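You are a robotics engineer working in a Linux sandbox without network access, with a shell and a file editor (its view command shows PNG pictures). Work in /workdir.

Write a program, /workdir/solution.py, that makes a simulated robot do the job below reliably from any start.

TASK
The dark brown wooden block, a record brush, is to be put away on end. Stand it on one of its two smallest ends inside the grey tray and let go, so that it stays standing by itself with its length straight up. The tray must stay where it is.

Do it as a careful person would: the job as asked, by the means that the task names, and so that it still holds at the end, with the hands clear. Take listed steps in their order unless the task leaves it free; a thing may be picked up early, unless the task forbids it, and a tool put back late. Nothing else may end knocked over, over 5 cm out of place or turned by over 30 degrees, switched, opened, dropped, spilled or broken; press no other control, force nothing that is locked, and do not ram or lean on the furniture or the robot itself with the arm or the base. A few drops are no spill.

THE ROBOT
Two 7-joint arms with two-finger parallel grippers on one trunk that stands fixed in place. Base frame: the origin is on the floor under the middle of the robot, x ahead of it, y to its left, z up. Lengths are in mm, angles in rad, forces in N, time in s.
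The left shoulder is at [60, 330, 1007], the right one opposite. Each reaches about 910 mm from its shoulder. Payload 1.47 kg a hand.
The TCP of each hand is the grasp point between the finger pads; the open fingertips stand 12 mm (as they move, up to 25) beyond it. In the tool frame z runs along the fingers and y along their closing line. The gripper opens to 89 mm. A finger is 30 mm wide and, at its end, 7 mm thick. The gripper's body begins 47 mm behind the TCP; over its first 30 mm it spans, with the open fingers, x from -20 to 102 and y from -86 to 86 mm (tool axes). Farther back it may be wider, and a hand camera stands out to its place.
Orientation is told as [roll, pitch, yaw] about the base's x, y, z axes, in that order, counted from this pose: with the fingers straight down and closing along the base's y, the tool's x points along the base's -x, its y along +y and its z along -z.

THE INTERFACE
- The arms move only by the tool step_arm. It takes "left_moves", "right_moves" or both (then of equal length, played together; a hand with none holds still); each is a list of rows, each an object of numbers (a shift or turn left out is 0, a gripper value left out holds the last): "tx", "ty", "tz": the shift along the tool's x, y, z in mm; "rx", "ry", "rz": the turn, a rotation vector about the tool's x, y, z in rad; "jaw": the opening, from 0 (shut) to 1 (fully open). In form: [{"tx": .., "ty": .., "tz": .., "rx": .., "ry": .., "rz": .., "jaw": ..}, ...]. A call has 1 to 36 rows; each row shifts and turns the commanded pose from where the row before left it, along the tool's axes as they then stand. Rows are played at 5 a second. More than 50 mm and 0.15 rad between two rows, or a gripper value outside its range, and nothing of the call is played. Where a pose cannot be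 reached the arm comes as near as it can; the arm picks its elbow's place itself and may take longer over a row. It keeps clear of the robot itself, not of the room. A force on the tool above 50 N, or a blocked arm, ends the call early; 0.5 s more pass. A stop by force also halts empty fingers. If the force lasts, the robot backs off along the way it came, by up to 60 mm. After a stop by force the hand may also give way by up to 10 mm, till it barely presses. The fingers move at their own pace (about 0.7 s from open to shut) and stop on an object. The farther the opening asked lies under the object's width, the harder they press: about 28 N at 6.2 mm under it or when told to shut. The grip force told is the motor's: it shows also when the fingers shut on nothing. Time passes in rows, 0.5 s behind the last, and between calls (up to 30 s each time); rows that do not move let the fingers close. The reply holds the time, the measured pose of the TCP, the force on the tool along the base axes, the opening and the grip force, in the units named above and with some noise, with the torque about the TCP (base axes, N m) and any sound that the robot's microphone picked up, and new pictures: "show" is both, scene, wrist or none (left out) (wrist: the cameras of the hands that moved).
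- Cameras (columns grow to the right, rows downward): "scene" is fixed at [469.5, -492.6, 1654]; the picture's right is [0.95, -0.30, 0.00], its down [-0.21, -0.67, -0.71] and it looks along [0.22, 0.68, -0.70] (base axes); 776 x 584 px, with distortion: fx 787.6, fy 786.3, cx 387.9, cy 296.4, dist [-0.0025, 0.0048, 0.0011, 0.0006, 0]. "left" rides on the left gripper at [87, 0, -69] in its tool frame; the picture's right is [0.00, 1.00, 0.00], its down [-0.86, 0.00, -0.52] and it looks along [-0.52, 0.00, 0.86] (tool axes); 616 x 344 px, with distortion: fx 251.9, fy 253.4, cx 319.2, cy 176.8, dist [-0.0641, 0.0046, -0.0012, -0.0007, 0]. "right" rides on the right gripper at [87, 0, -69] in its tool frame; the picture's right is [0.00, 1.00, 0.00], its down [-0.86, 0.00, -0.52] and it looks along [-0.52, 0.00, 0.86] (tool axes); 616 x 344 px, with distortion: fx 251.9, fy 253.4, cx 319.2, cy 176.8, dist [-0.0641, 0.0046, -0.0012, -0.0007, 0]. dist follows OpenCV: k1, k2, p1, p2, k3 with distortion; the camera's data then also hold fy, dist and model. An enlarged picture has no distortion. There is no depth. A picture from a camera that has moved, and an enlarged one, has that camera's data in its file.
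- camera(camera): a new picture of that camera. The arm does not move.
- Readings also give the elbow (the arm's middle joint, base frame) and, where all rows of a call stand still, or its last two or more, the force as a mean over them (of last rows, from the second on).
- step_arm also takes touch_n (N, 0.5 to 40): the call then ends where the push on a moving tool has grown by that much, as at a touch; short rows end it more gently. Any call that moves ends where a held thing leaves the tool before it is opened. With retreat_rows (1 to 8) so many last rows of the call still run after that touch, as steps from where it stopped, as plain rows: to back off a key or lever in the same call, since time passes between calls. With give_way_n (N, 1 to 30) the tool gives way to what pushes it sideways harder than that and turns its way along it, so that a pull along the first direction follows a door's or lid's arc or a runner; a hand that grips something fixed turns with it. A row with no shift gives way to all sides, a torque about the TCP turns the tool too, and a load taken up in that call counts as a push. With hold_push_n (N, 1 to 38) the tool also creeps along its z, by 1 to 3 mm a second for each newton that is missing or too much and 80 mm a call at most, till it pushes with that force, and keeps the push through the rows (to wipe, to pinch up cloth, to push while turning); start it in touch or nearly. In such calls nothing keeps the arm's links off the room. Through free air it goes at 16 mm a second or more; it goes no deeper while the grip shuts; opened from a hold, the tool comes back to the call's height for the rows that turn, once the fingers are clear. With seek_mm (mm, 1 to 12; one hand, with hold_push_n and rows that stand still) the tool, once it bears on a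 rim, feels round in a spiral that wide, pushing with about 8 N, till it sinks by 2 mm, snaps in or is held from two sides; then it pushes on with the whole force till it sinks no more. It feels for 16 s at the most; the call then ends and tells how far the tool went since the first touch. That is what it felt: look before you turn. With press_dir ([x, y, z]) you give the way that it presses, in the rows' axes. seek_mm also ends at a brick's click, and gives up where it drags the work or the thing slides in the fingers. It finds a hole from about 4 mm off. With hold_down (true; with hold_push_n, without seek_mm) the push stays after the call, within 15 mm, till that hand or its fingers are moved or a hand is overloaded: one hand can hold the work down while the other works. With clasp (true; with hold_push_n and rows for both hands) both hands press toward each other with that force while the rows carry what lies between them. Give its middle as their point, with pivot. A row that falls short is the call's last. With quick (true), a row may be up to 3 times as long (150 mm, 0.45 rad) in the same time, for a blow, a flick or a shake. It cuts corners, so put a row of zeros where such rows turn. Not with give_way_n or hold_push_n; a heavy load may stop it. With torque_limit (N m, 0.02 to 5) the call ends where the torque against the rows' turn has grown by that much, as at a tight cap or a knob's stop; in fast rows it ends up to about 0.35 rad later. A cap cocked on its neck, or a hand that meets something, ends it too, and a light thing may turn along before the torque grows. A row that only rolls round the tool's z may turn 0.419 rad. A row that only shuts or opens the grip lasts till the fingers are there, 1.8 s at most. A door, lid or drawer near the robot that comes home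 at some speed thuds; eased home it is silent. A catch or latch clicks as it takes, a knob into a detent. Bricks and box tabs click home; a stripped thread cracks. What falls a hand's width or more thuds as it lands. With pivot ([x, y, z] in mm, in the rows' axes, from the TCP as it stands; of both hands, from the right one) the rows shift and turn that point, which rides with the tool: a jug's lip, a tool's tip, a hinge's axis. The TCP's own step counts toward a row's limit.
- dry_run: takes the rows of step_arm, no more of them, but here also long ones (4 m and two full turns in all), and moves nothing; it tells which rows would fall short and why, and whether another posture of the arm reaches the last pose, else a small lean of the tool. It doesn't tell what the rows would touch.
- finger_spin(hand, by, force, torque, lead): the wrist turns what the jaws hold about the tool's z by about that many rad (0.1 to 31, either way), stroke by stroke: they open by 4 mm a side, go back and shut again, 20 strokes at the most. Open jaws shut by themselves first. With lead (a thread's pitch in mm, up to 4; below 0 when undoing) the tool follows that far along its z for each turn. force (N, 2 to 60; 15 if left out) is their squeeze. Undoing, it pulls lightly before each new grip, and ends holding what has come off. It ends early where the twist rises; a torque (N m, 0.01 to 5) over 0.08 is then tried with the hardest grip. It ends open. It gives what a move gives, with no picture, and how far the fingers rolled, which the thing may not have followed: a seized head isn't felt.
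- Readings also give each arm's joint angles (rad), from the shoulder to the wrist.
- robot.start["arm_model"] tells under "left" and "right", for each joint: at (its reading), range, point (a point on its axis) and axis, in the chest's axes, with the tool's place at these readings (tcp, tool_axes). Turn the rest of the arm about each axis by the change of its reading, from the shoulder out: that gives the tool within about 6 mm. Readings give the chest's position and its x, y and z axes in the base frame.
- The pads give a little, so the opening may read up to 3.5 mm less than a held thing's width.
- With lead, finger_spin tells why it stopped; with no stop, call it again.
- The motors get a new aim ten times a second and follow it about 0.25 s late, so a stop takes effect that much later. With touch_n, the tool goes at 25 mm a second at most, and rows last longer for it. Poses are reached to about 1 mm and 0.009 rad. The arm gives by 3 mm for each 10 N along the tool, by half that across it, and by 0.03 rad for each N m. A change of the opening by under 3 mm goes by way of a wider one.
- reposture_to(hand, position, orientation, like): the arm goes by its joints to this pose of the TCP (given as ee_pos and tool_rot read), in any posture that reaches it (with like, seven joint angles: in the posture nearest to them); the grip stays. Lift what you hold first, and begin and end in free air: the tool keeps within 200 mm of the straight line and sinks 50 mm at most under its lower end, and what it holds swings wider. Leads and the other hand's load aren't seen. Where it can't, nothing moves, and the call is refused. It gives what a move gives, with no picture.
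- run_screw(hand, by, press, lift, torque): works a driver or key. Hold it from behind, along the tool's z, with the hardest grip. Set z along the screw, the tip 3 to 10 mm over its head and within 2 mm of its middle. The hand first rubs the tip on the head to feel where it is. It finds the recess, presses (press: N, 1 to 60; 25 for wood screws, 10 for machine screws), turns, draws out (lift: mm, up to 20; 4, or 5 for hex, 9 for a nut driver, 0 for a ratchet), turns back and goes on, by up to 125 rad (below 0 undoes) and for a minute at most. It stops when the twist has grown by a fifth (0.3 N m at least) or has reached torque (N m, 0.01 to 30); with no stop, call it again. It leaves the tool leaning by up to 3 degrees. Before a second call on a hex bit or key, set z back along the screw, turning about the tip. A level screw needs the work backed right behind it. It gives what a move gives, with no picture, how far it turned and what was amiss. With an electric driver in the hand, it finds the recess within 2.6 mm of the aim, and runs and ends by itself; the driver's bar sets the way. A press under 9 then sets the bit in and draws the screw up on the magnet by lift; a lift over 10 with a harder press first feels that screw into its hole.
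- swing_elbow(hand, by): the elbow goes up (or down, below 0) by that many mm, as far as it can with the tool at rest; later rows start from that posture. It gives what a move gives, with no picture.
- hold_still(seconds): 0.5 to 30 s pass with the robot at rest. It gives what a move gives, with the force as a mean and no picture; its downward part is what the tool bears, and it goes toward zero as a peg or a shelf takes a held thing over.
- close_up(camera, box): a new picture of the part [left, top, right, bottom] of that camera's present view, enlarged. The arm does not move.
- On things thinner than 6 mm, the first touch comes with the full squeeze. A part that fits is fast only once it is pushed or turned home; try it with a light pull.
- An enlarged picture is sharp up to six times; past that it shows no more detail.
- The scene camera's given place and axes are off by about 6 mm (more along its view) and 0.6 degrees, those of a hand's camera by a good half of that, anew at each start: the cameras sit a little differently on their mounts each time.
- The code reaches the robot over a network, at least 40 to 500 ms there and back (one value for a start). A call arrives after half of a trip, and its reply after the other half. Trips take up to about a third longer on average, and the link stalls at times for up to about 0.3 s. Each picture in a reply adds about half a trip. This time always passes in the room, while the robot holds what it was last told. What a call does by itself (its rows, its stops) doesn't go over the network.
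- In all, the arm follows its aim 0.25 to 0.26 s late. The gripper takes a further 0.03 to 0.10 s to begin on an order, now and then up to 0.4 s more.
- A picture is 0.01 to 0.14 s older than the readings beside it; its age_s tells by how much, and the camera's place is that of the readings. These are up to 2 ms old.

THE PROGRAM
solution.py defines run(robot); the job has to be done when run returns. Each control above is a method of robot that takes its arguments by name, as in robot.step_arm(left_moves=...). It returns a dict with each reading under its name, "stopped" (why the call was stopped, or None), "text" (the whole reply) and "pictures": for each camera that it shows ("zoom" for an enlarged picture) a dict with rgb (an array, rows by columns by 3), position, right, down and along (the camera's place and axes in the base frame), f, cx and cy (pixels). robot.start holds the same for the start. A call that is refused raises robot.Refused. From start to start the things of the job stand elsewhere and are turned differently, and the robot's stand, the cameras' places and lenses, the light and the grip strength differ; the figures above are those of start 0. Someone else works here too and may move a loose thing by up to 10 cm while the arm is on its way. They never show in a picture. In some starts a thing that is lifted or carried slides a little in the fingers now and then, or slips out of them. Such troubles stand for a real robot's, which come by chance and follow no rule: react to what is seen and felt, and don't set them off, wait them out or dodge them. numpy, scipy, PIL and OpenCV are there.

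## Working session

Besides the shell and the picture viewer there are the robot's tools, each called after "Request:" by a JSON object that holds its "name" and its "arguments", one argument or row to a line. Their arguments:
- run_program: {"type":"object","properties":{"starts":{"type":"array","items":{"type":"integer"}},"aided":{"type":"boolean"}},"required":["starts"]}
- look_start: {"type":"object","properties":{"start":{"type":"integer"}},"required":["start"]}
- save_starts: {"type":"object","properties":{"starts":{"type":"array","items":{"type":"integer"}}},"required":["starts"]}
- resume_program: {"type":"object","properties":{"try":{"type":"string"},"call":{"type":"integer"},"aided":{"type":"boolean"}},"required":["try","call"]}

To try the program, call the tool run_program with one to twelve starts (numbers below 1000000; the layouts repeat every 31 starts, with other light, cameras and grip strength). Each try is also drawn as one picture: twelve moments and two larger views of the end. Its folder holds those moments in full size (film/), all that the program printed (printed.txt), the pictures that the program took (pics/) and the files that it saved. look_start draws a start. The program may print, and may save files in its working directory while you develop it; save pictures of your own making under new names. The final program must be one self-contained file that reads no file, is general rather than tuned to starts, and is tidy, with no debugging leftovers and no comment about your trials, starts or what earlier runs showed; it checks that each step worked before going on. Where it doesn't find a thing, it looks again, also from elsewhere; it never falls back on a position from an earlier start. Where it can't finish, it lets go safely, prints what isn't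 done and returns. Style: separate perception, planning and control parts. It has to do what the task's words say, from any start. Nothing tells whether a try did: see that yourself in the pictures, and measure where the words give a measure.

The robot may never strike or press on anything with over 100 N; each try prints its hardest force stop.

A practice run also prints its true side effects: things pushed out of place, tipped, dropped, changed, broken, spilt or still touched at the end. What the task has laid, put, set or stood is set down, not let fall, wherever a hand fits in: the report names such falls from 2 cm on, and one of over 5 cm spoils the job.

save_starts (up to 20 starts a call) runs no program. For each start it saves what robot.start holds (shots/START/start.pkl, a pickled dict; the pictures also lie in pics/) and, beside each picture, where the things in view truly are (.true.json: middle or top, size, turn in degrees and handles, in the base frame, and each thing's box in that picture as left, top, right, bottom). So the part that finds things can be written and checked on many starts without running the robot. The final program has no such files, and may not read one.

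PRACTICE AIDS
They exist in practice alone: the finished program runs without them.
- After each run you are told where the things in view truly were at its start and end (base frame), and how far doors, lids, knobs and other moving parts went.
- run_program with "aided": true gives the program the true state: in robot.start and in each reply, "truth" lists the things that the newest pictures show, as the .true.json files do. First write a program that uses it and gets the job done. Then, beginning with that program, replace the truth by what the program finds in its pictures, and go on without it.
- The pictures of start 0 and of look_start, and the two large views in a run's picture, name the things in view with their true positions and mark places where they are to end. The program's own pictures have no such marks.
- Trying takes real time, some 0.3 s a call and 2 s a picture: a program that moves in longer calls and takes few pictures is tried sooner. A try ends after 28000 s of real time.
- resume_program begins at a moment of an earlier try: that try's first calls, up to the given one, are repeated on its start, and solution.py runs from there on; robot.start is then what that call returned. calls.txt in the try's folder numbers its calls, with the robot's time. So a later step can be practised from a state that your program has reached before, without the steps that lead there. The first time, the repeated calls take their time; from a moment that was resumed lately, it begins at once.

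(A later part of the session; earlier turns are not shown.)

View /workdir/runs/034_start1020/film.png

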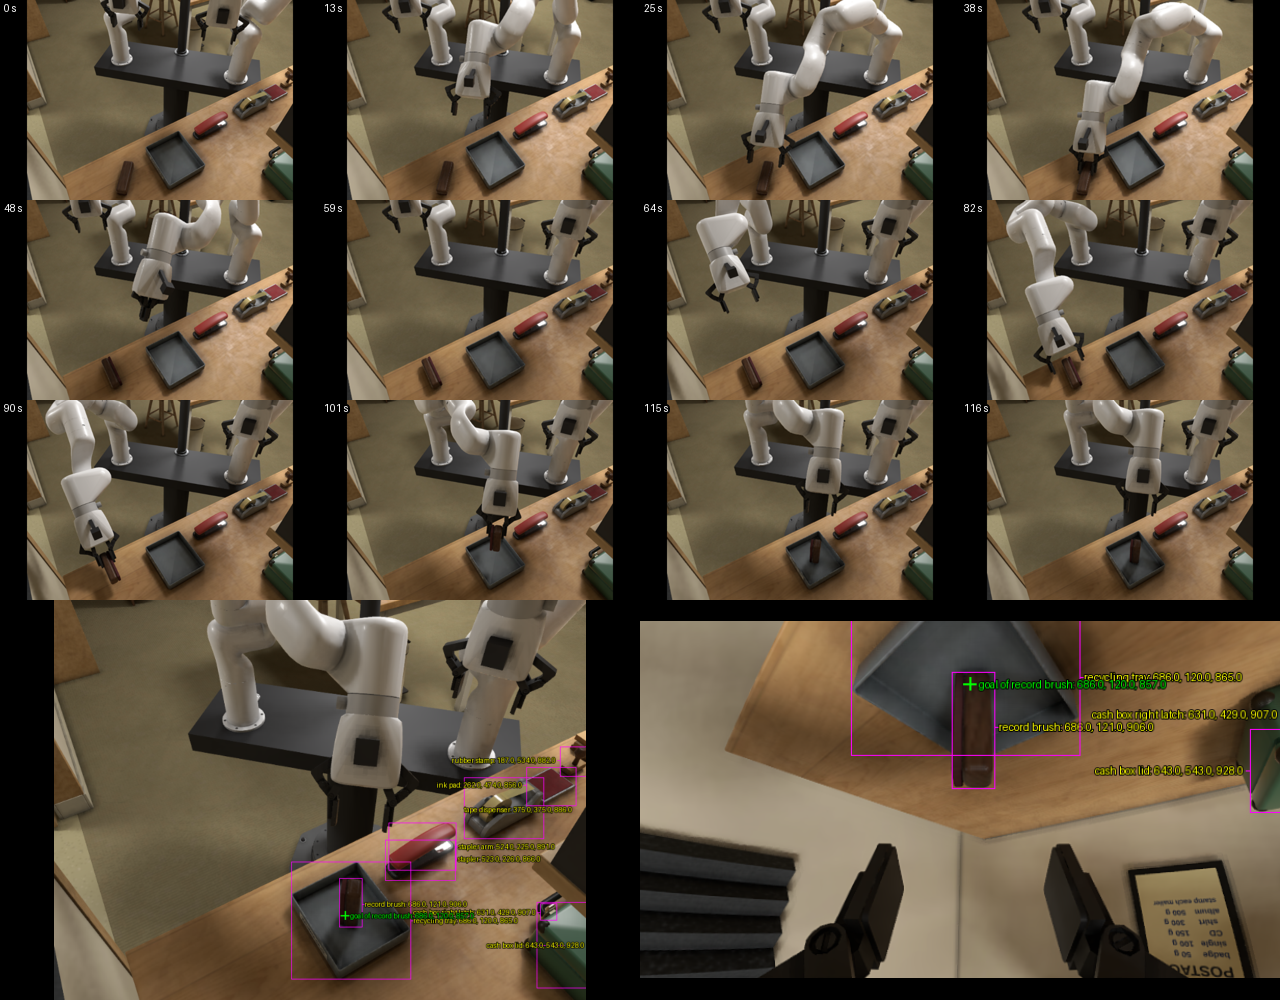

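View /workdir/runs/034_start1012/film.png

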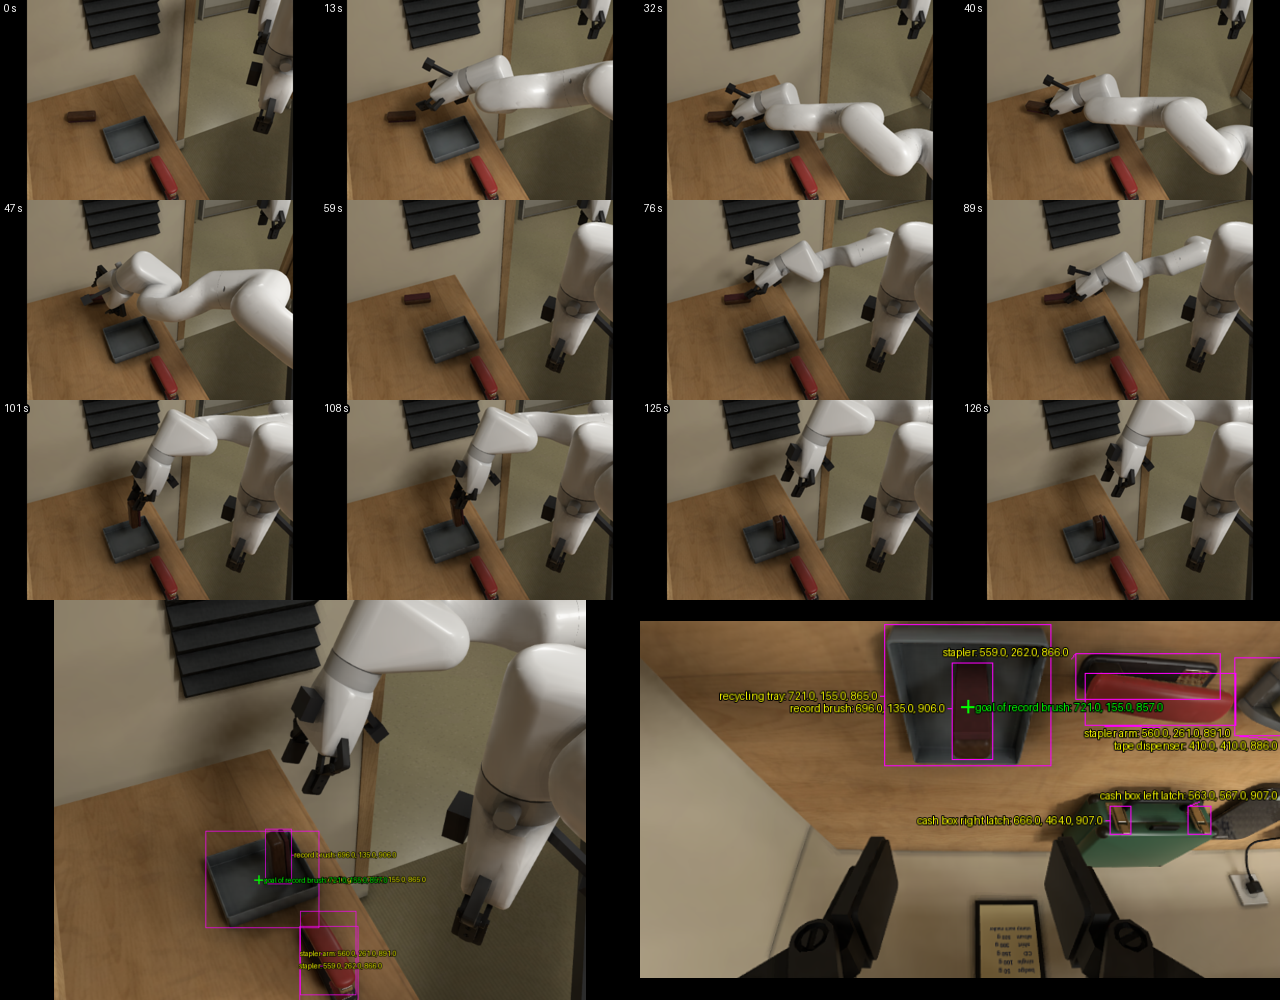

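Request:
{"name": "run_program", "arguments": {
  "starts": [1024,1025,1026,1027,1028,1029,1030,48211,273904,551377,730086,914520]
}}

```text
start 1024: the program ran to its end; ended at 88 s after 46 calls; force stops 0; side effects: none; picture: runs/035_start1024/film.png
truly, at the start (base frame, mm): record brush middle [829.0, 42.0, 866.0], turned 53.0 degrees; recycling tray middle [757.0, 120.0, 865.0], turned 45.0 degrees; tape dispenser middle [446.0, 375.0, 886.0], turned -45.0 degrees; stapler arm middle [595.0, 225.0, 891.0], turned to -0.0 degrees (shut 0.0, open 9.0); ink pad middle [332.0, 474.0, 856.0], turned -45.0 degrees; stapler middle [594.0, 226.0, 866.0], turned -45.0 degrees; rubber stamp middle [258.0, 534.0, 882.0], turned -45.0 degrees
truly, at the end (base frame, mm): record brush middle [758.0, 118.0, 906.0], turned -157.0 degrees; recycling tray middle [757.0, 120.0, 865.0], turned 45.0 degrees; stapler arm middle [595.0, 225.0, 891.0], turned to -0.0 degrees (shut 0.0, open 9.0); stapler middle [594.0, 226.0, 866.0], turned -45.0 degrees; tape dispenser middle [446.0, 375.0, 886.0], turned -45.0 degrees; ink pad middle [332.0, 474.0, 856.0], turned -45.0 degrees; cash box right latch middle [701.0, 429.0, 907.0], turned to 0.2 degrees (shut 0.0, open 100.0); rubber stamp middle [258.0, 534.0, 882.0], turned -45.0 degrees; cash box left latch middle [599.0, 531.0, 907.0], turned to 0.2 degrees (shut 0.0, open 100.0)
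truly, parts that move: stapler arm turns from 0 (shut) to 9 (open) degrees: -0 at the start, -0 to -0 on the way, -0 at the end; cash box left latch turns from 0 (shut) to 100 (open) degrees: 0.2 at the start, 0.2 to 0.2 on the way, 0.2 at the end; cash box right latch turns from 0 (shut) to 100 (open) degrees: 0.2 at the start, 0.2 to 0.2 on the way, 0.2 at the end; cash box lid turns from 0 (shut) to 100 (open) degrees: -0.2 at the start, -0.2 to -0.2 on the way, -0.2 at the end
Done: the brush stands on end in the tray.

start 1025: the program ran to its end; ended at 64 s after 35 calls; force stops 0; side effects: none; picture: runs/035_start1025/film.png
truly, at the start (base frame, mm): record brush middle [805.0, -131.0, 866.0], turned -154.0 degrees; recycling tray middle [721.0, 85.0, 865.0], turned 45.0 degrees; stapler arm middle [560.0, 190.0, 891.0], turned to -0.0 degrees (shut 0.0, open 9.0); stapler middle [559.0, 191.0, 866.0], turned -45.0 degrees; tape dispenser middle [410.0, 339.0, 886.0], turned -45.0 degrees; ink pad middle [297.0, 438.0, 856.0], turned -45.0 degrees
truly, at the end (base frame, mm): record brush middle [721.0, 84.0, 906.0], turned 72.0 degrees; recycling tray middle [721.0, 85.0, 865.0], turned 45.0 degrees; tape dispenser middle [410.0, 339.0, 886.0], turned -45.0 degrees; stapler arm middle [560.0, 190.0, 891.0], turned to -0.0 degrees (shut 0.0, open 9.0); stapler middle [559.0, 191.0, 866.0], turned -45.0 degrees; ink pad middle [297.0, 438.0, 856.0], turned -45.0 degrees; cash box left latch middle [563.0, 496.0, 907.0], turned to 0.2 degrees (shut 0.0, open 100.0); rubber stamp middle [223.0, 498.0, 882.0], turned -45.0 degrees; cash box right latch middle [666.0, 393.0, 907.0], turned to 0.2 degrees (shut 0.0, open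 100.0); postal scale tare button middle [445.0, 593.0, 869.0], slid to -0.0 (shut 0.0, open 2.0); cash box lid middle [678.0, 508.0, 928.0], turned to -0.2 degrees (shut 0.0, open 100.0)
truly, parts that move: stapler arm turns from 0 (shut) to 9 (open) degrees: -0 at the start, -0 to -0 on the way, -0 at the end; cash box left latch turns from 0 (shut) to 100 (open) degrees: 0.2 at the start, 0.2 to 0.2 on the way, 0.2 at the end; cash box right latch turns from 0 (shut) to 100 (open) degrees: 0.2 at the start, 0.2 to 0.2 on the way, 0.2 at the end; postal scale tare button slides from 0 (shut) to 2 (open) mm: -0 at the start, -0 to -0 on the way, -0 at the end; cash box lid turns from 0 (shut) to 100 (open) degrees: -0.2 at the start, -0.2 to -0.2 on the way, -0.2 at the end
Done: the brush stands on end in the tray.

start 1026: the program ran to its end; ended at 68 s after 34 calls; force stops 0; side effects: none; picture: runs/035_start1026/film.png
truly, at the start (base frame, mm): record brush middle [809.0, 212.0, 866.0], turned 27.0 degrees; recycling tray middle [651.0, 155.0, 865.0], turned 45.0 degrees; stapler arm middle [489.0, 261.0, 891.0], turned to -0.0 degrees (shut 0.0, open 9.0); stapler middle [488.0, 262.0, 866.0], turned -45.0 degrees; tape dispenser middle [339.0, 410.0, 886.0], turned -45.0 degrees; cash box right latch middle [595.0, 464.0, 907.0], turned to 0.2 degrees (shut 0.0, open 100.0); cash box left latch middle [493.0, 567.0, 907.0], turned to 0.2 degrees (shut 0.0, open 100.0); ink pad middle [226.0, 509.0, 856.0], turned -45.0 degrees; cash box lid middle [607.0, 579.0, 928.0], turned to -0.2 degrees (shut 0.0, open 100.0)
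truly, at the end (base frame, mm): record brush middle [649.0, 159.0, 906.0], turned 124.0 degrees; recycling tray middle [651.0, 155.0, 865.0], turned 45.0 degrees; stapler arm middle [489.0, 261.0, 891.0], turned to -0.0 degrees (shut 0.0, open 9.0); stapler middle [488.0, 262.0, 866.0], turned -45.0 degrees; cash box right latch middle [595.0, 464.0, 907.0], turned to 0.2 degrees (shut 0.0, open 100.0); tape dispenser middle [339.0, 410.0, 886.0], turned -45.0 degrees; cash box lid middle [607.0, 579.0, 928.0], turned to -0.2 degrees (shut 0.0, open 100.0); cash box left latch middle [493.0, 567.0, 907.0], turned to 0.2 degrees (shut 0.0, open 100.0); cash box middle [595.0, 566.0, 879.0], turned -45.0 degrees; cassette box middle [797.0, 432.0, 1354.0], turned -45.0 degrees; cassette box middle [785.0, 447.0, 1354.0], turned -45.0 degrees; cassette box middle [757.0, 473.0, 1354.0], turned -45.0 degrees; cassette box middle [731.0, 500.0, 1354.0], turned -45.0 degrees; cassette box middle [719.0, 516.0, 1354.0], turned -45.0 degrees; cassette box middle [705.0, 528.0, 1354.0], turned -45.0 degrees
truly, parts that move: stapler arm turns from 0 (shut) to 9 (open) degrees: -0 at the start, -0 to -0 on the way, -0 at the end; cash box right latch turns from 0 (shut) to 100 (open) degrees: 0.2 at the start, 0.2 to 0.2 on the way, 0.2 at the end; cash box left latch turns from 0 (shut) to 100 (open) degrees: 0.2 at the start, 0.2 to 0.2 on the way, 0.2 at the end; cash box lid turns from 0 (shut) to 100 (open) degrees: -0.2 at the start, -0.2 to -0.2 on the way, -0.2 at the end
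Done: the brush stands on end in the tray.

start 1027: the program ran to its end; ended at 65 s after 35 calls; force stops 0; side effects: none; picture: runs/035_start1027/film.png
truly, at the start (base frame, mm): record brush middle [870.0, 18.0, 866.0], turned -126.0 degrees; recycling tray middle [651.0, 156.0, 865.0], turned 45.0 degrees; stapler arm middle [489.0, 261.0, 891.0], turned to -0.0 degrees (shut 0.0, open 9.0); stapler middle [488.0, 262.0, 866.0], turned -45.0 degrees; tape dispenser middle [339.0, 410.0, 886.0], turned -45.0 degrees; ink pad middle [226.0, 509.0, 856.0], turned -45.0 degrees; cash box right latch middle [595.0, 464.0, 907.0], turned to 0.2 degrees (shut 0.0, open 100.0)
truly, at the end (base frame, mm): record brush middle [649.0, 154.0, 906.0], turned 79.0 degrees; recycling tray middle [651.0, 156.0, 865.0], turned 45.0 degrees; stapler arm middle [489.0, 261.0, 891.0], turned to -0.0 degrees (shut 0.0, open 9.0); stapler middle [488.0, 262.0, 866.0], turned -45.0 degrees; tape dispenser middle [339.0, 410.0, 886.0], turned -45.0 degrees; cash box right latch middle [595.0, 464.0, 907.0], turned to 0.2 degrees (shut 0.0, open 100.0); cash box left latch middle [493.0, 567.0, 907.0], turned to 0.2 degrees (shut 0.0, open 100.0); ink pad middle [226.0, 509.0, 856.0], turned -45.0 degrees; cash box lid middle [607.0, 579.0, 928.0], turned to -0.2 degrees (shut 0.0, open 100.0)
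truly, parts that move: stapler arm turns from 0 (shut) to 9 (open) degrees: -0 at the start, -0 to -0 on the way, -0 at the end; cash box right latch turns from 0 (shut) to 100 (open) degrees: 0.2 at the start, 0.2 to 0.2 on the way, 0.2 at the end; cash box left latch turns from 0 (shut) to 100 (open) degrees: 0.2 at the start, 0.2 to 0.2 on the way, 0.2 at the end; cash box lid turns from 0 (shut) to 100 (open) degrees: -0.2 at the start, -0.2 to -0.2 on the way, -0.2 at the end
Done: the brush stands on end in the tray.

start 1028: the program ran to its end; ended at 56 s after 34 calls; force stops 0; side effects: none; picture: runs/035_start1028/film.png
truly, at the start (base frame, mm): record brush middle [794.0, -73.0, 866.0], turned 122.0 degrees; recycling tray middle [721.0, 85.0, 865.0], turned 45.0 degrees; tape dispenser middle [410.0, 339.0, 886.0], turned -45.0 degrees; stapler arm middle [560.0, 190.0, 891.0], turned to -0.0 degrees (shut 0.0, open 9.0); stapler middle [559.0, 191.0, 866.0], turned -45.0 degrees; ink pad middle [297.0, 438.0, 856.0], turned -45.0 degrees; rubber stamp middle [223.0, 498.0, 882.0], turned -45.0 degrees; cash box left latch middle [563.0, 496.0, 907.0], turned to 0.2 degrees (shut 0.0, open 100.0); cash box right latch middle [666.0, 393.0, 907.0], turned to 0.2 degrees (shut 0.0, open 100.0)
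truly, at the end (base frame, mm): record brush middle [721.0, 84.0, 906.0], turned 50.0 degrees; recycling tray middle [721.0, 85.0, 865.0], turned 45.0 degrees; stapler arm middle [560.0, 190.0, 891.0], turned to -0.0 degrees (shut 0.0, open 9.0); stapler middle [559.0, 191.0, 866.0], turned -45.0 degrees; cash box right latch middle [666.0, 393.0, 907.0], turned to 0.2 degrees (shut 0.0, open 100.0); tape dispenser middle [410.0, 339.0, 886.0], turned -45.0 degrees
truly, parts that move: stapler arm turns from 0 (shut) to 9 (open) degrees: -0 at the start, -0 to -0 on the way, -0 at the end; cash box left latch turns from 0 (shut) to 100 (open) degrees: 0.2 at the start, 0.2 to 0.2 on the way, 0.2 at the end; cash box right latch turns from 0 (shut) to 100 (open) degrees: 0.2 at the start, 0.2 to 0.2 on the way, 0.2 at the end; cash box lid turns from 0 (shut) to 100 (open) degrees: -0.2 at the start, -0.2 to -0.2 on the way, -0.2 at the end
Done: the brush stands on end in the tray.

start 1029: the program ran to its end; ended at 91 s after 46 calls; force stops 0; side effects: none; picture: runs/035_start1029/film.png
truly, at the start (base frame, mm): record brush middle [898.0, -84.0, 866.0], turned 123.0 degrees; recycling tray middle [686.0, 120.0, 865.0], turned 45.0 degrees; stapler arm middle [524.0, 225.0, 891.0], turned to -0.0 degrees (shut 0.0, open 9.0); stapler middle [523.0, 226.0, 866.0], turned -45.0 degrees; tape dispenser middle [375.0, 375.0, 886.0], turned -45.0 degrees
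truly, at the end (base frame, mm): record brush middle [683.0, 117.0, 906.0], turned 46.0 degrees; recycling tray middle [686.0, 120.0, 865.0], turned 45.0 degrees; stapler arm middle [524.0, 225.0, 891.0], turned to -0.0 degrees (shut 0.0, open 9.0); stapler middle [523.0, 226.0, 866.0], turned -45.0 degrees; tape dispenser middle [375.0, 375.0, 886.0], turned -45.0 degrees; ink pad middle [262.0, 474.0, 856.0], turned -45.0 degrees; cash box left latch middle [528.0, 531.0, 907.0], turned to 0.2 degrees (shut 0.0, open 100.0); cash box right latch middle [631.0, 429.0, 907.0], turned to 0.2 degrees (shut 0.0, open 100.0); cash box lid middle [643.0, 543.0, 928.0], turned to -0.2 degrees (shut 0.0, open 100.0); postal scale tare button middle [410.0, 629.0, 869.0], slid to -0.0 (shut 0.0, open 2.0)
truly, parts that move: stapler arm turns from 0 (shut) to 9 (open) degrees: -0 at the start, -0 to -0 on the way, -0 at the end; cash box right latch turns from 0 (shut) to 100 (open) degrees: 0.2 at the start, 0.2 to 0.2 on the way, 0.2 at the end; cash box left latch turns from 0 (shut) to 100 (open) degrees: 0.2 at the start, 0.2 to 0.2 on the way, 0.2 at the end; cash box lid turns from 0 (shut) to 100 (open) degrees: -0.2 at the start, -0.2 to -0.2 on the way, -0.2 at the end; postal scale tare button slides from 0 (shut) to 2 (open) mm: -0 at the start, -0 to -0 on the way, -0 at the end
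Done: the brush stands on end in the tray.

start 1030: the program ran to its end; ended at 113 s after 64 calls; force stops 0; side effects: none; picture: runs/035_start1030/film.png
truly, at the start (base frame, mm): record brush middle [821.0, 1.0, 866.0], turned -151.0 degrees; recycling tray middle [721.0, 85.0, 865.0], turned 45.0 degrees; stapler arm middle [560.0, 190.0, 891.0], turned to -0.0 degrees (shut 0.0, open 9.0); tape dispenser middle [410.0, 339.0, 886.0], turned -45.0 degrees; stapler middle [559.0, 191.0, 866.0], turned -45.0 degrees; ink pad middle [297.0, 438.0, 856.0], turned -45.0 degrees
truly, at the end (base frame, mm): record brush middle [719.0, 86.0, 906.0], turned 73.0 degrees; recycling tray middle [721.0, 85.0, 865.0], turned 45.0 degrees; tape dispenser middle [410.0, 339.0, 886.0], turned -45.0 degrees; stapler arm middle [560.0, 190.0, 891.0], turned to -0.0 degrees (shut 0.0, open 9.0); stapler middle [559.0, 191.0, 866.0], turned -45.0 degrees; ink pad middle [297.0, 438.0, 856.0], turned -45.0 degrees; cash box left latch middle [563.0, 496.0, 907.0], turned to 0.2 degrees (shut 0.0, open 100.0); rubber stamp middle [223.0, 498.0, 882.0], turned -45.0 degrees; cash box right latch middle [666.0, 393.0, 907.0], turned to 0.2 degrees (shut 0.0, open 100.0); postal scale tare button middle [445.0, 593.0, 869.0], slid to -0.0 (shut 0.0, open 2.0); cash box lid middle [678.0, 508.0, 928.0], turned to -0.2 degrees (shut 0.0, open 100.0)
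truly, parts that move: stapler arm turns from 0 (shut) to 9 (open) degrees: -0 at the start, -0 to -0 on the way, -0 at the end; cash box left latch turns from 0 (shut) to 100 (open) degrees: 0.2 at the start, 0.2 to 0.2 on the way, 0.2 at the end; cash box right latch turns from 0 (shut) to 100 (open) degrees: 0.2 at the start, 0.2 to 0.2 on the way, 0.2 at the end; postal scale tare button slides from 0 (shut) to 2 (open) mm: -0 at the start, -0 to -0 on the way, -0 at the end; cash box lid turns from 0 (shut) to 100 (open) degrees: -0.2 at the start, -0.2 to -0.2 on the way, -0.2 at the end
Done: the brush stands on end in the tray.

start 48211: the program ran to its end; ended at 69 s after 46 calls; force stops 0; side effects: none; picture: runs/035_start48211/film.png
truly, at the start (base frame, mm): record brush middle [898.0, -84.0, 866.0], turned 123.0 degrees; recycling tray middle [686.0, 120.0, 865.0], turned 45.0 degrees; stapler arm middle [524.0, 225.0, 891.0], turned to -0.0 degrees (shut 0.0, open 9.0); tape dispenser middle [375.0, 375.0, 886.0], turned -45.0 degrees; stapler middle [523.0, 226.0, 866.0], turned -45.0 degrees; ink pad middle [262.0, 474.0, 856.0], turned -45.0 degrees
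truly, at the end (base frame, mm): record brush middle [674.0, 111.0, 906.0], turned 46.0 degrees; recycling tray middle [686.0, 120.0, 865.0], turned 45.0 degrees; stapler arm middle [524.0, 225.0, 891.0], turned to -0.0 degrees (shut 0.0, open 9.0); stapler middle [523.0, 226.0, 866.0], turned -45.0 degrees; tape dispenser middle [375.0, 375.0, 886.0], turned -45.0 degrees; ink pad middle [262.0, 474.0, 856.0], turned -45.0 degrees; cash box right latch middle [631.0, 429.0, 907.0], turned to 0.2 degrees (shut 0.0, open 100.0); cash box left latch middle [528.0, 531.0, 907.0], turned to 0.2 degrees (shut 0.0, open 100.0); cash box lid middle [643.0, 543.0, 928.0], turned to -0.2 degrees (shut 0.0, open 100.0); postal scale tare button middle [410.0, 629.0, 869.0], slid to -0.0 (shut 0.0, open 2.0)
truly, parts that move: stapler arm turns from 0 (shut) to 9 (open) degrees: -0 at the start, -0 to -0 on the way, -0 at the end; cash box left latch turns from 0 (shut) to 100 (open) degrees: 0.2 at the start, 0.2 to 0.2 on the way, 0.2 at the end; cash box right latch turns from 0 (shut) to 100 (open) degrees: 0.2 at the start, 0.2 to 0.2 on the way, 0.2 at the end; cash box lid turns from 0 (shut) to 100 (open) degrees: -0.2 at the start, -0.2 to -0.2 on the way, -0.2 at the end; postal scale tare button slides from 0 (shut) to 2 (open) mm: -0 at the start, -0 to -0 on the way, -0 at the end
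Done: the brush stands on end in the tray.

start 273904: the program ran to its end; ended at 66 s after 37 calls; force stops 0; side effects: none; picture: runs/035_start273904/film.png
truly, at the start (base frame, mm): record brush middle [923.0, 112.0, 866.0], turned 115.0 degrees; recycling tray middle [721.0, 85.0, 865.0], turned 45.0 degrees; stapler arm middle [560.0, 190.0, 891.0], turned to -0.0 degrees (shut 0.0, open 9.0); tape dispenser middle [410.0, 339.0, 886.0], turned -45.0 degrees; stapler middle [559.0, 191.0, 866.0], turned -45.0 degrees; ink pad middle [297.0, 438.0, 856.0], turned -45.0 degrees
truly, at the end (base frame, mm): record brush middle [720.0, 83.0, 906.0], turned 9.0 degrees; recycling tray middle [721.0, 85.0, 865.0], turned 45.0 degrees; stapler arm middle [560.0, 190.0, 891.0], turned to -0.0 degrees (shut 0.0, open 9.0); stapler middle [559.0, 191.0, 866.0], turned -45.0 degrees; cash box right latch middle [666.0, 393.0, 907.0], turned to 0.2 degrees (shut 0.0, open 100.0); tape dispenser middle [410.0, 339.0, 886.0], turned -45.0 degrees
truly, parts that move: stapler arm turns from 0 (shut) to 9 (open) degrees: -0 at the start, -0 to -0 on the way, -0 at the end; cash box right latch turns from 0 (shut) to 100 (open) degrees: 0.2 at the start, 0.2 to 0.2 on the way, 0.2 at the end; cash box lid turns from 0 (shut) to 100 (open) degrees: -0.2 at the start, -0.2 to -0.2 on the way, -0.2 at the end; cash box left latch turns from 0 (shut) to 100 (open) degrees: 0.2 at the start, 0.2 to 0.2 on the way, 0.2 at the end
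Done: the brush stands on end in the tray.

start 551377: the program ran to its end; ended at 197 s after 97 calls; force stops 0; side effects: none; picture: runs/035_start551377/film.png
truly, at the start (base frame, mm): record brush middle [879.0, -1.0, 866.0], turned 93.0 degrees; recycling tray middle [686.0, 120.0, 865.0], turned 45.0 degrees; stapler arm middle [524.0, 225.0, 891.0], turned to -0.0 degrees (shut 0.0, open 9.0); stapler middle [523.0, 226.0, 866.0], turned -45.0 degrees; tape dispenser middle [375.0, 375.0, 886.0], turned -45.0 degrees
truly, at the end (base frame, mm): record brush middle [686.0, 121.0, 906.0], turned -104.0 degrees; recycling tray middle [686.0, 120.0, 865.0], turned 45.0 degrees; stapler arm middle [524.0, 225.0, 891.0], turned to -0.0 degrees (shut 0.0, open 9.0); tape dispenser middle [375.0, 375.0, 886.0], turned -45.0 degrees; stapler middle [523.0, 226.0, 866.0], turned -45.0 degrees; ink pad middle [262.0, 474.0, 856.0], turned -45.0 degrees; cash box right latch middle [631.0, 429.0, 907.0], turned to 0.2 degrees (shut 0.0, open 100.0); cash box left latch middle [528.0, 531.0, 907.0], turned to 0.2 degrees (shut 0.0, open 100.0); rubber stamp middle [187.0, 534.0, 882.0], turned -45.0 degrees; cash box lid middle [643.0, 544.0, 928.0], turned to -0.2 degrees (shut 0.0, open 100.0); postal scale tare button middle [409.0, 629.0, 869.0], slid to -0.0 (shut 0.0, open 2.0)
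truly, parts that move: stapler arm turns from 0 (shut) to 9 (open) degrees: -0 at the start, -0 to -0 on the way, -0 at the end; cash box left latch turns from 0 (shut) to 100 (open) degrees: 0.2 at the start, 0.2 to 0.2 on the way, 0.2 at the end; cash box right latch turns from 0 (shut) to 100 (open) degrees: 0.2 at the start, 0.2 to 0.2 on the way, 0.2 at the end; cash box lid turns from 0 (shut) to 100 (open) degrees: -0.2 at the start, -0.2 to -0.2 on the way, -0.2 at the end; postal scale tare button slides from 0 (shut) to 2 (open) mm: -0 at the start, -0 to -0 on the way, -0 at the end
Trying again: a move was stopped in row 16 (right hand): the held thing left the tool; the commanded pose is now the measured one
Trying again: a move was stopped in row 14 (right hand): the held thing left the tool; the commanded pose is now the measured one
Done: the brush stands on end in the tray.

start 730086: the program ran to its end; ended at 69 s after 34 calls; force stops 0; side effects: none; picture: runs/035_start730086/film.png
truly, at the start (base frame, mm): record brush middle [794.0, -73.0, 866.0], turned 122.0 degrees; recycling tray middle [721.0, 85.0, 865.0], turned 45.0 degrees; stapler arm middle [560.0, 190.0, 891.0], turned to -0.0 degrees (shut 0.0, open 9.0); stapler middle [559.0, 191.0, 866.0], turned -45.0 degrees; tape dispenser middle [410.0, 339.0, 886.0], turned -45.0 degrees
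truly, at the end (base frame, mm): record brush middle [723.0, 84.0, 906.0], turned 49.0 degrees; recycling tray middle [721.0, 85.0, 865.0], turned 45.0 degrees; stapler arm middle [560.0, 190.0, 891.0], turned to -0.0 degrees (shut 0.0, open 9.0); stapler middle [559.0, 191.0, 866.0], turned -45.0 degrees; cash box right latch middle [666.0, 393.0, 907.0], turned to 0.2 degrees (shut 0.0, open 100.0); tape dispenser middle [410.0, 339.0, 886.0], turned -45.0 degrees
truly, parts that move: stapler arm turns from 0 (shut) to 9 (open) degrees: -0 at the start, -0 to -0 on the way, -0 at the end; cash box right latch turns from 0 (shut) to 100 (open) degrees: 0.2 at the start, 0.2 to 0.2 on the way, 0.2 at the end; cash box lid turns from 0 (shut) to 100 (open) degrees: -0.2 at the start, -0.2 to -0.2 on the way, -0.2 at the end
Done: the brush stands on end in the tray.

start 914520: the program ran to its end; ended at 67 s after 35 calls; force stops 0; side effects: none; picture: runs/035_start914520/film.png
truly, at the start (base frame, mm): record brush middle [937.0, 129.0, 866.0], turned -155.0 degrees; recycling tray middle [721.0, 156.0, 865.0], turned 45.0 degrees; stapler arm middle [560.0, 261.0, 891.0], turned to -0.0 degrees (shut 0.0, open 9.0); tape dispenser middle [410.0, 410.0, 886.0], turned -45.0 degrees; stapler middle [559.0, 262.0, 866.0], turned -45.0 degrees; ink pad middle [297.0, 509.0, 856.0], turned -45.0 degrees
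truly, at the end (base frame, mm): record brush middle [719.0, 159.0, 906.0], turned -55.0 degrees; recycling tray middle [721.0, 156.0, 865.0], turned 45.0 degrees; stapler arm middle [560.0, 261.0, 891.0], turned to -0.0 degrees (shut 0.0, open 9.0); stapler middle [559.0, 262.0, 866.0], turned -45.0 degrees; cash box right latch middle [666.0, 464.0, 907.0], turned to 0.2 degrees (shut 0.0, open 100.0); tape dispenser middle [410.0, 410.0, 886.0], turned -45.0 degrees; cash box lid middle [678.0, 579.0, 928.0], turned to -0.2 degrees (shut 0.0, open 100.0); cash box left latch middle [563.0, 567.0, 907.0], turned to 0.2 degrees (shut 0.0, open 100.0); cash box middle [665.0, 566.0, 879.0], turned -45.0 degrees
truly, parts that move: stapler arm turns from 0 (shut) to 9 (open) degrees: -0 at the start, -0 to -0 on the way, -0 at the end; cash box right latch turns from 0 (shut) to 100 (open) degrees: 0.2 at the start, 0.2 to 0.2 on the way, 0.2 at the end; cash box lid turns from 0 (shut) to 100 (open) degrees: -0.2 at the start, -0.2 to -0.2 on the way, -0.2 at the end; cash box left latch turns from 0 (shut) to 100 (open) degrees: 0.2 at the start, 0.2 to 0.2 on the way, 0.2 at the end
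Done: the brush stands on end in the tray.
```

View /workdir/runs/035_start551377/film.png

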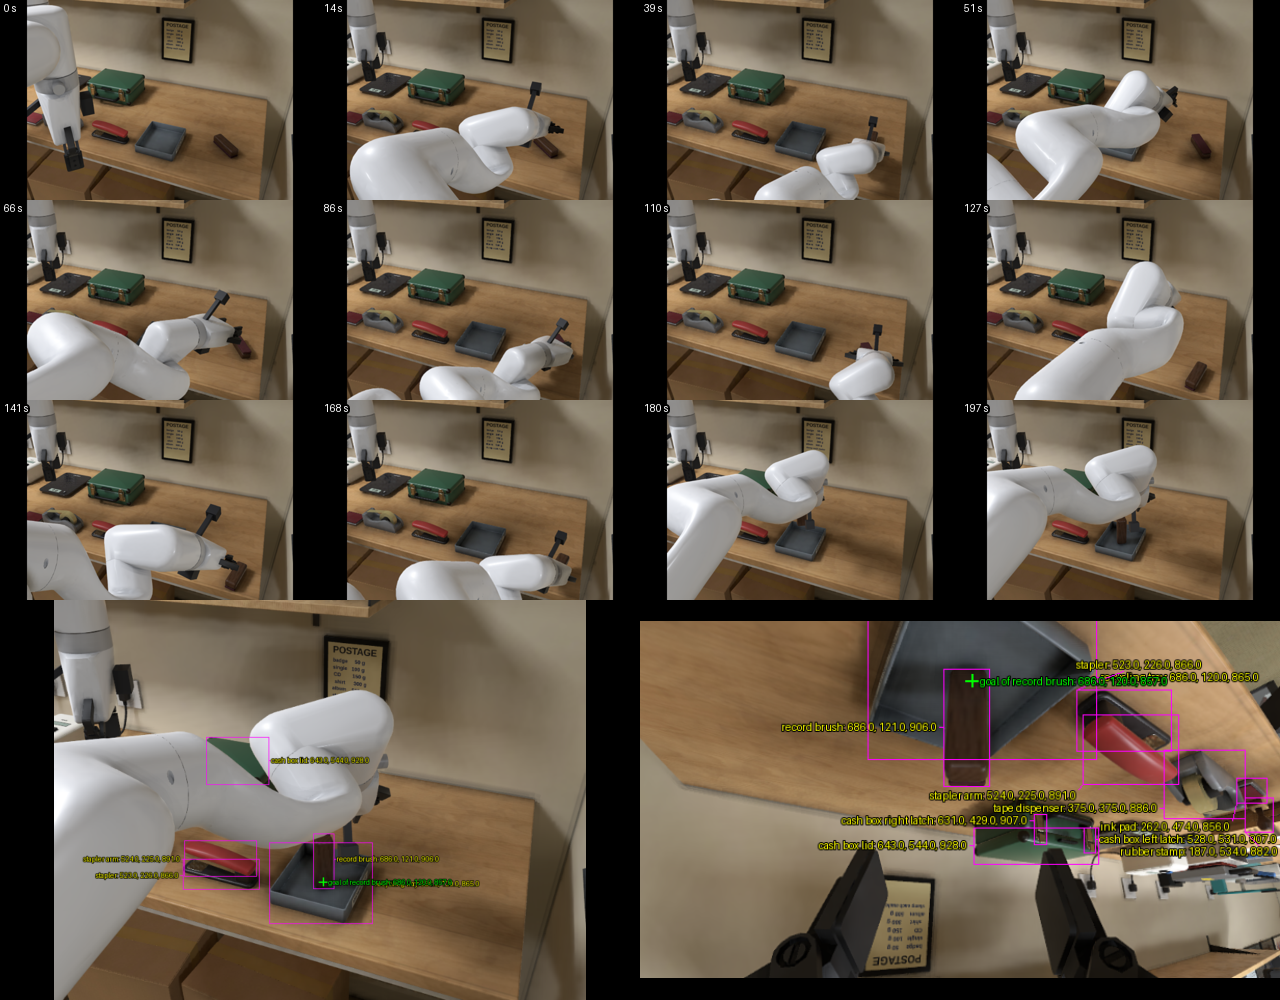

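View /workdir/runs/035_start1030/film.png

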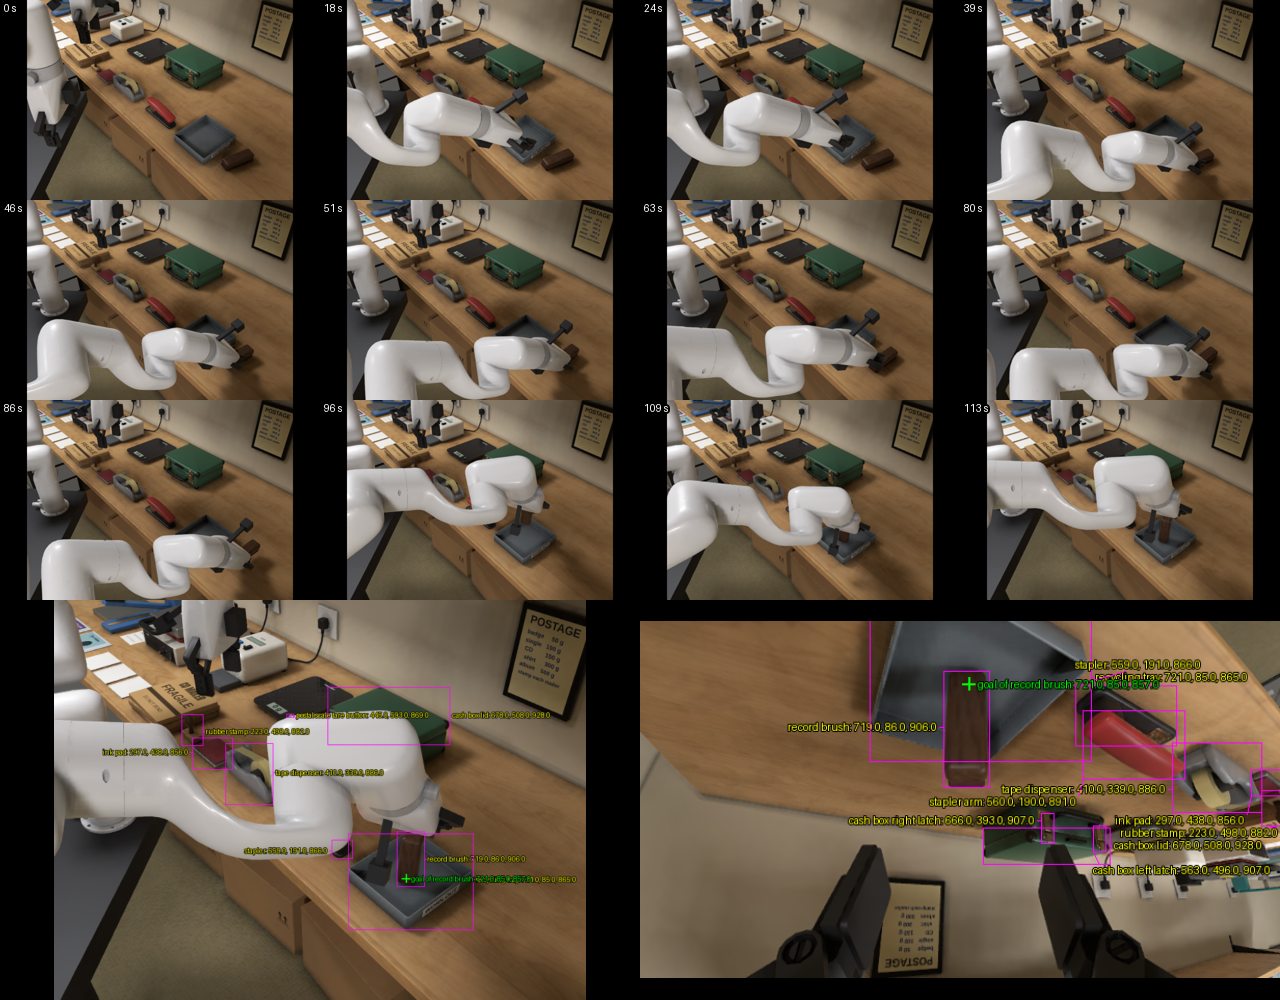

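```bash
cd /workdir; for d in runs/033_* runs/034_* runs/035_*; do cmp -s $d/solution.py solution.py || echo "DIFFERENT $d"; n=$(grep -c "left the tool" $d/printed.txt); t=$(grep -c "Trying again" $d/printed.txt); o=$(grep -v -e "Trying again" -e "^Done" $d/printed.txt | wc -l); k=$(grep -c "^Done" $d/printed.txt); echo "$d drops=$n retries=$t other=$o done=$k"; done | awk '{print} ' | grep -v "drops=0 retries=0 other=0 done=1"; ls -d runs/033_* runs/034_* runs/035_* | wc -l; grep -nE "open\(|np\.load|imread|imwrite|pickle|truth|import os|time\.sleep" solution.py; md5sum solution.py
```

```text
runs/033_start1009 drops=1 retries=1 other=0 done=1
runs/034_start1012 drops=1 retries=1 other=0 done=1
runs/034_start1020 drops=1 retries=1 other=0 done=1
runs/035_start551377 drops=2 retries=2 other=0 done=1
36
338d5d7f31489ba4eff0e14fe9eeb42b  solution.py
```

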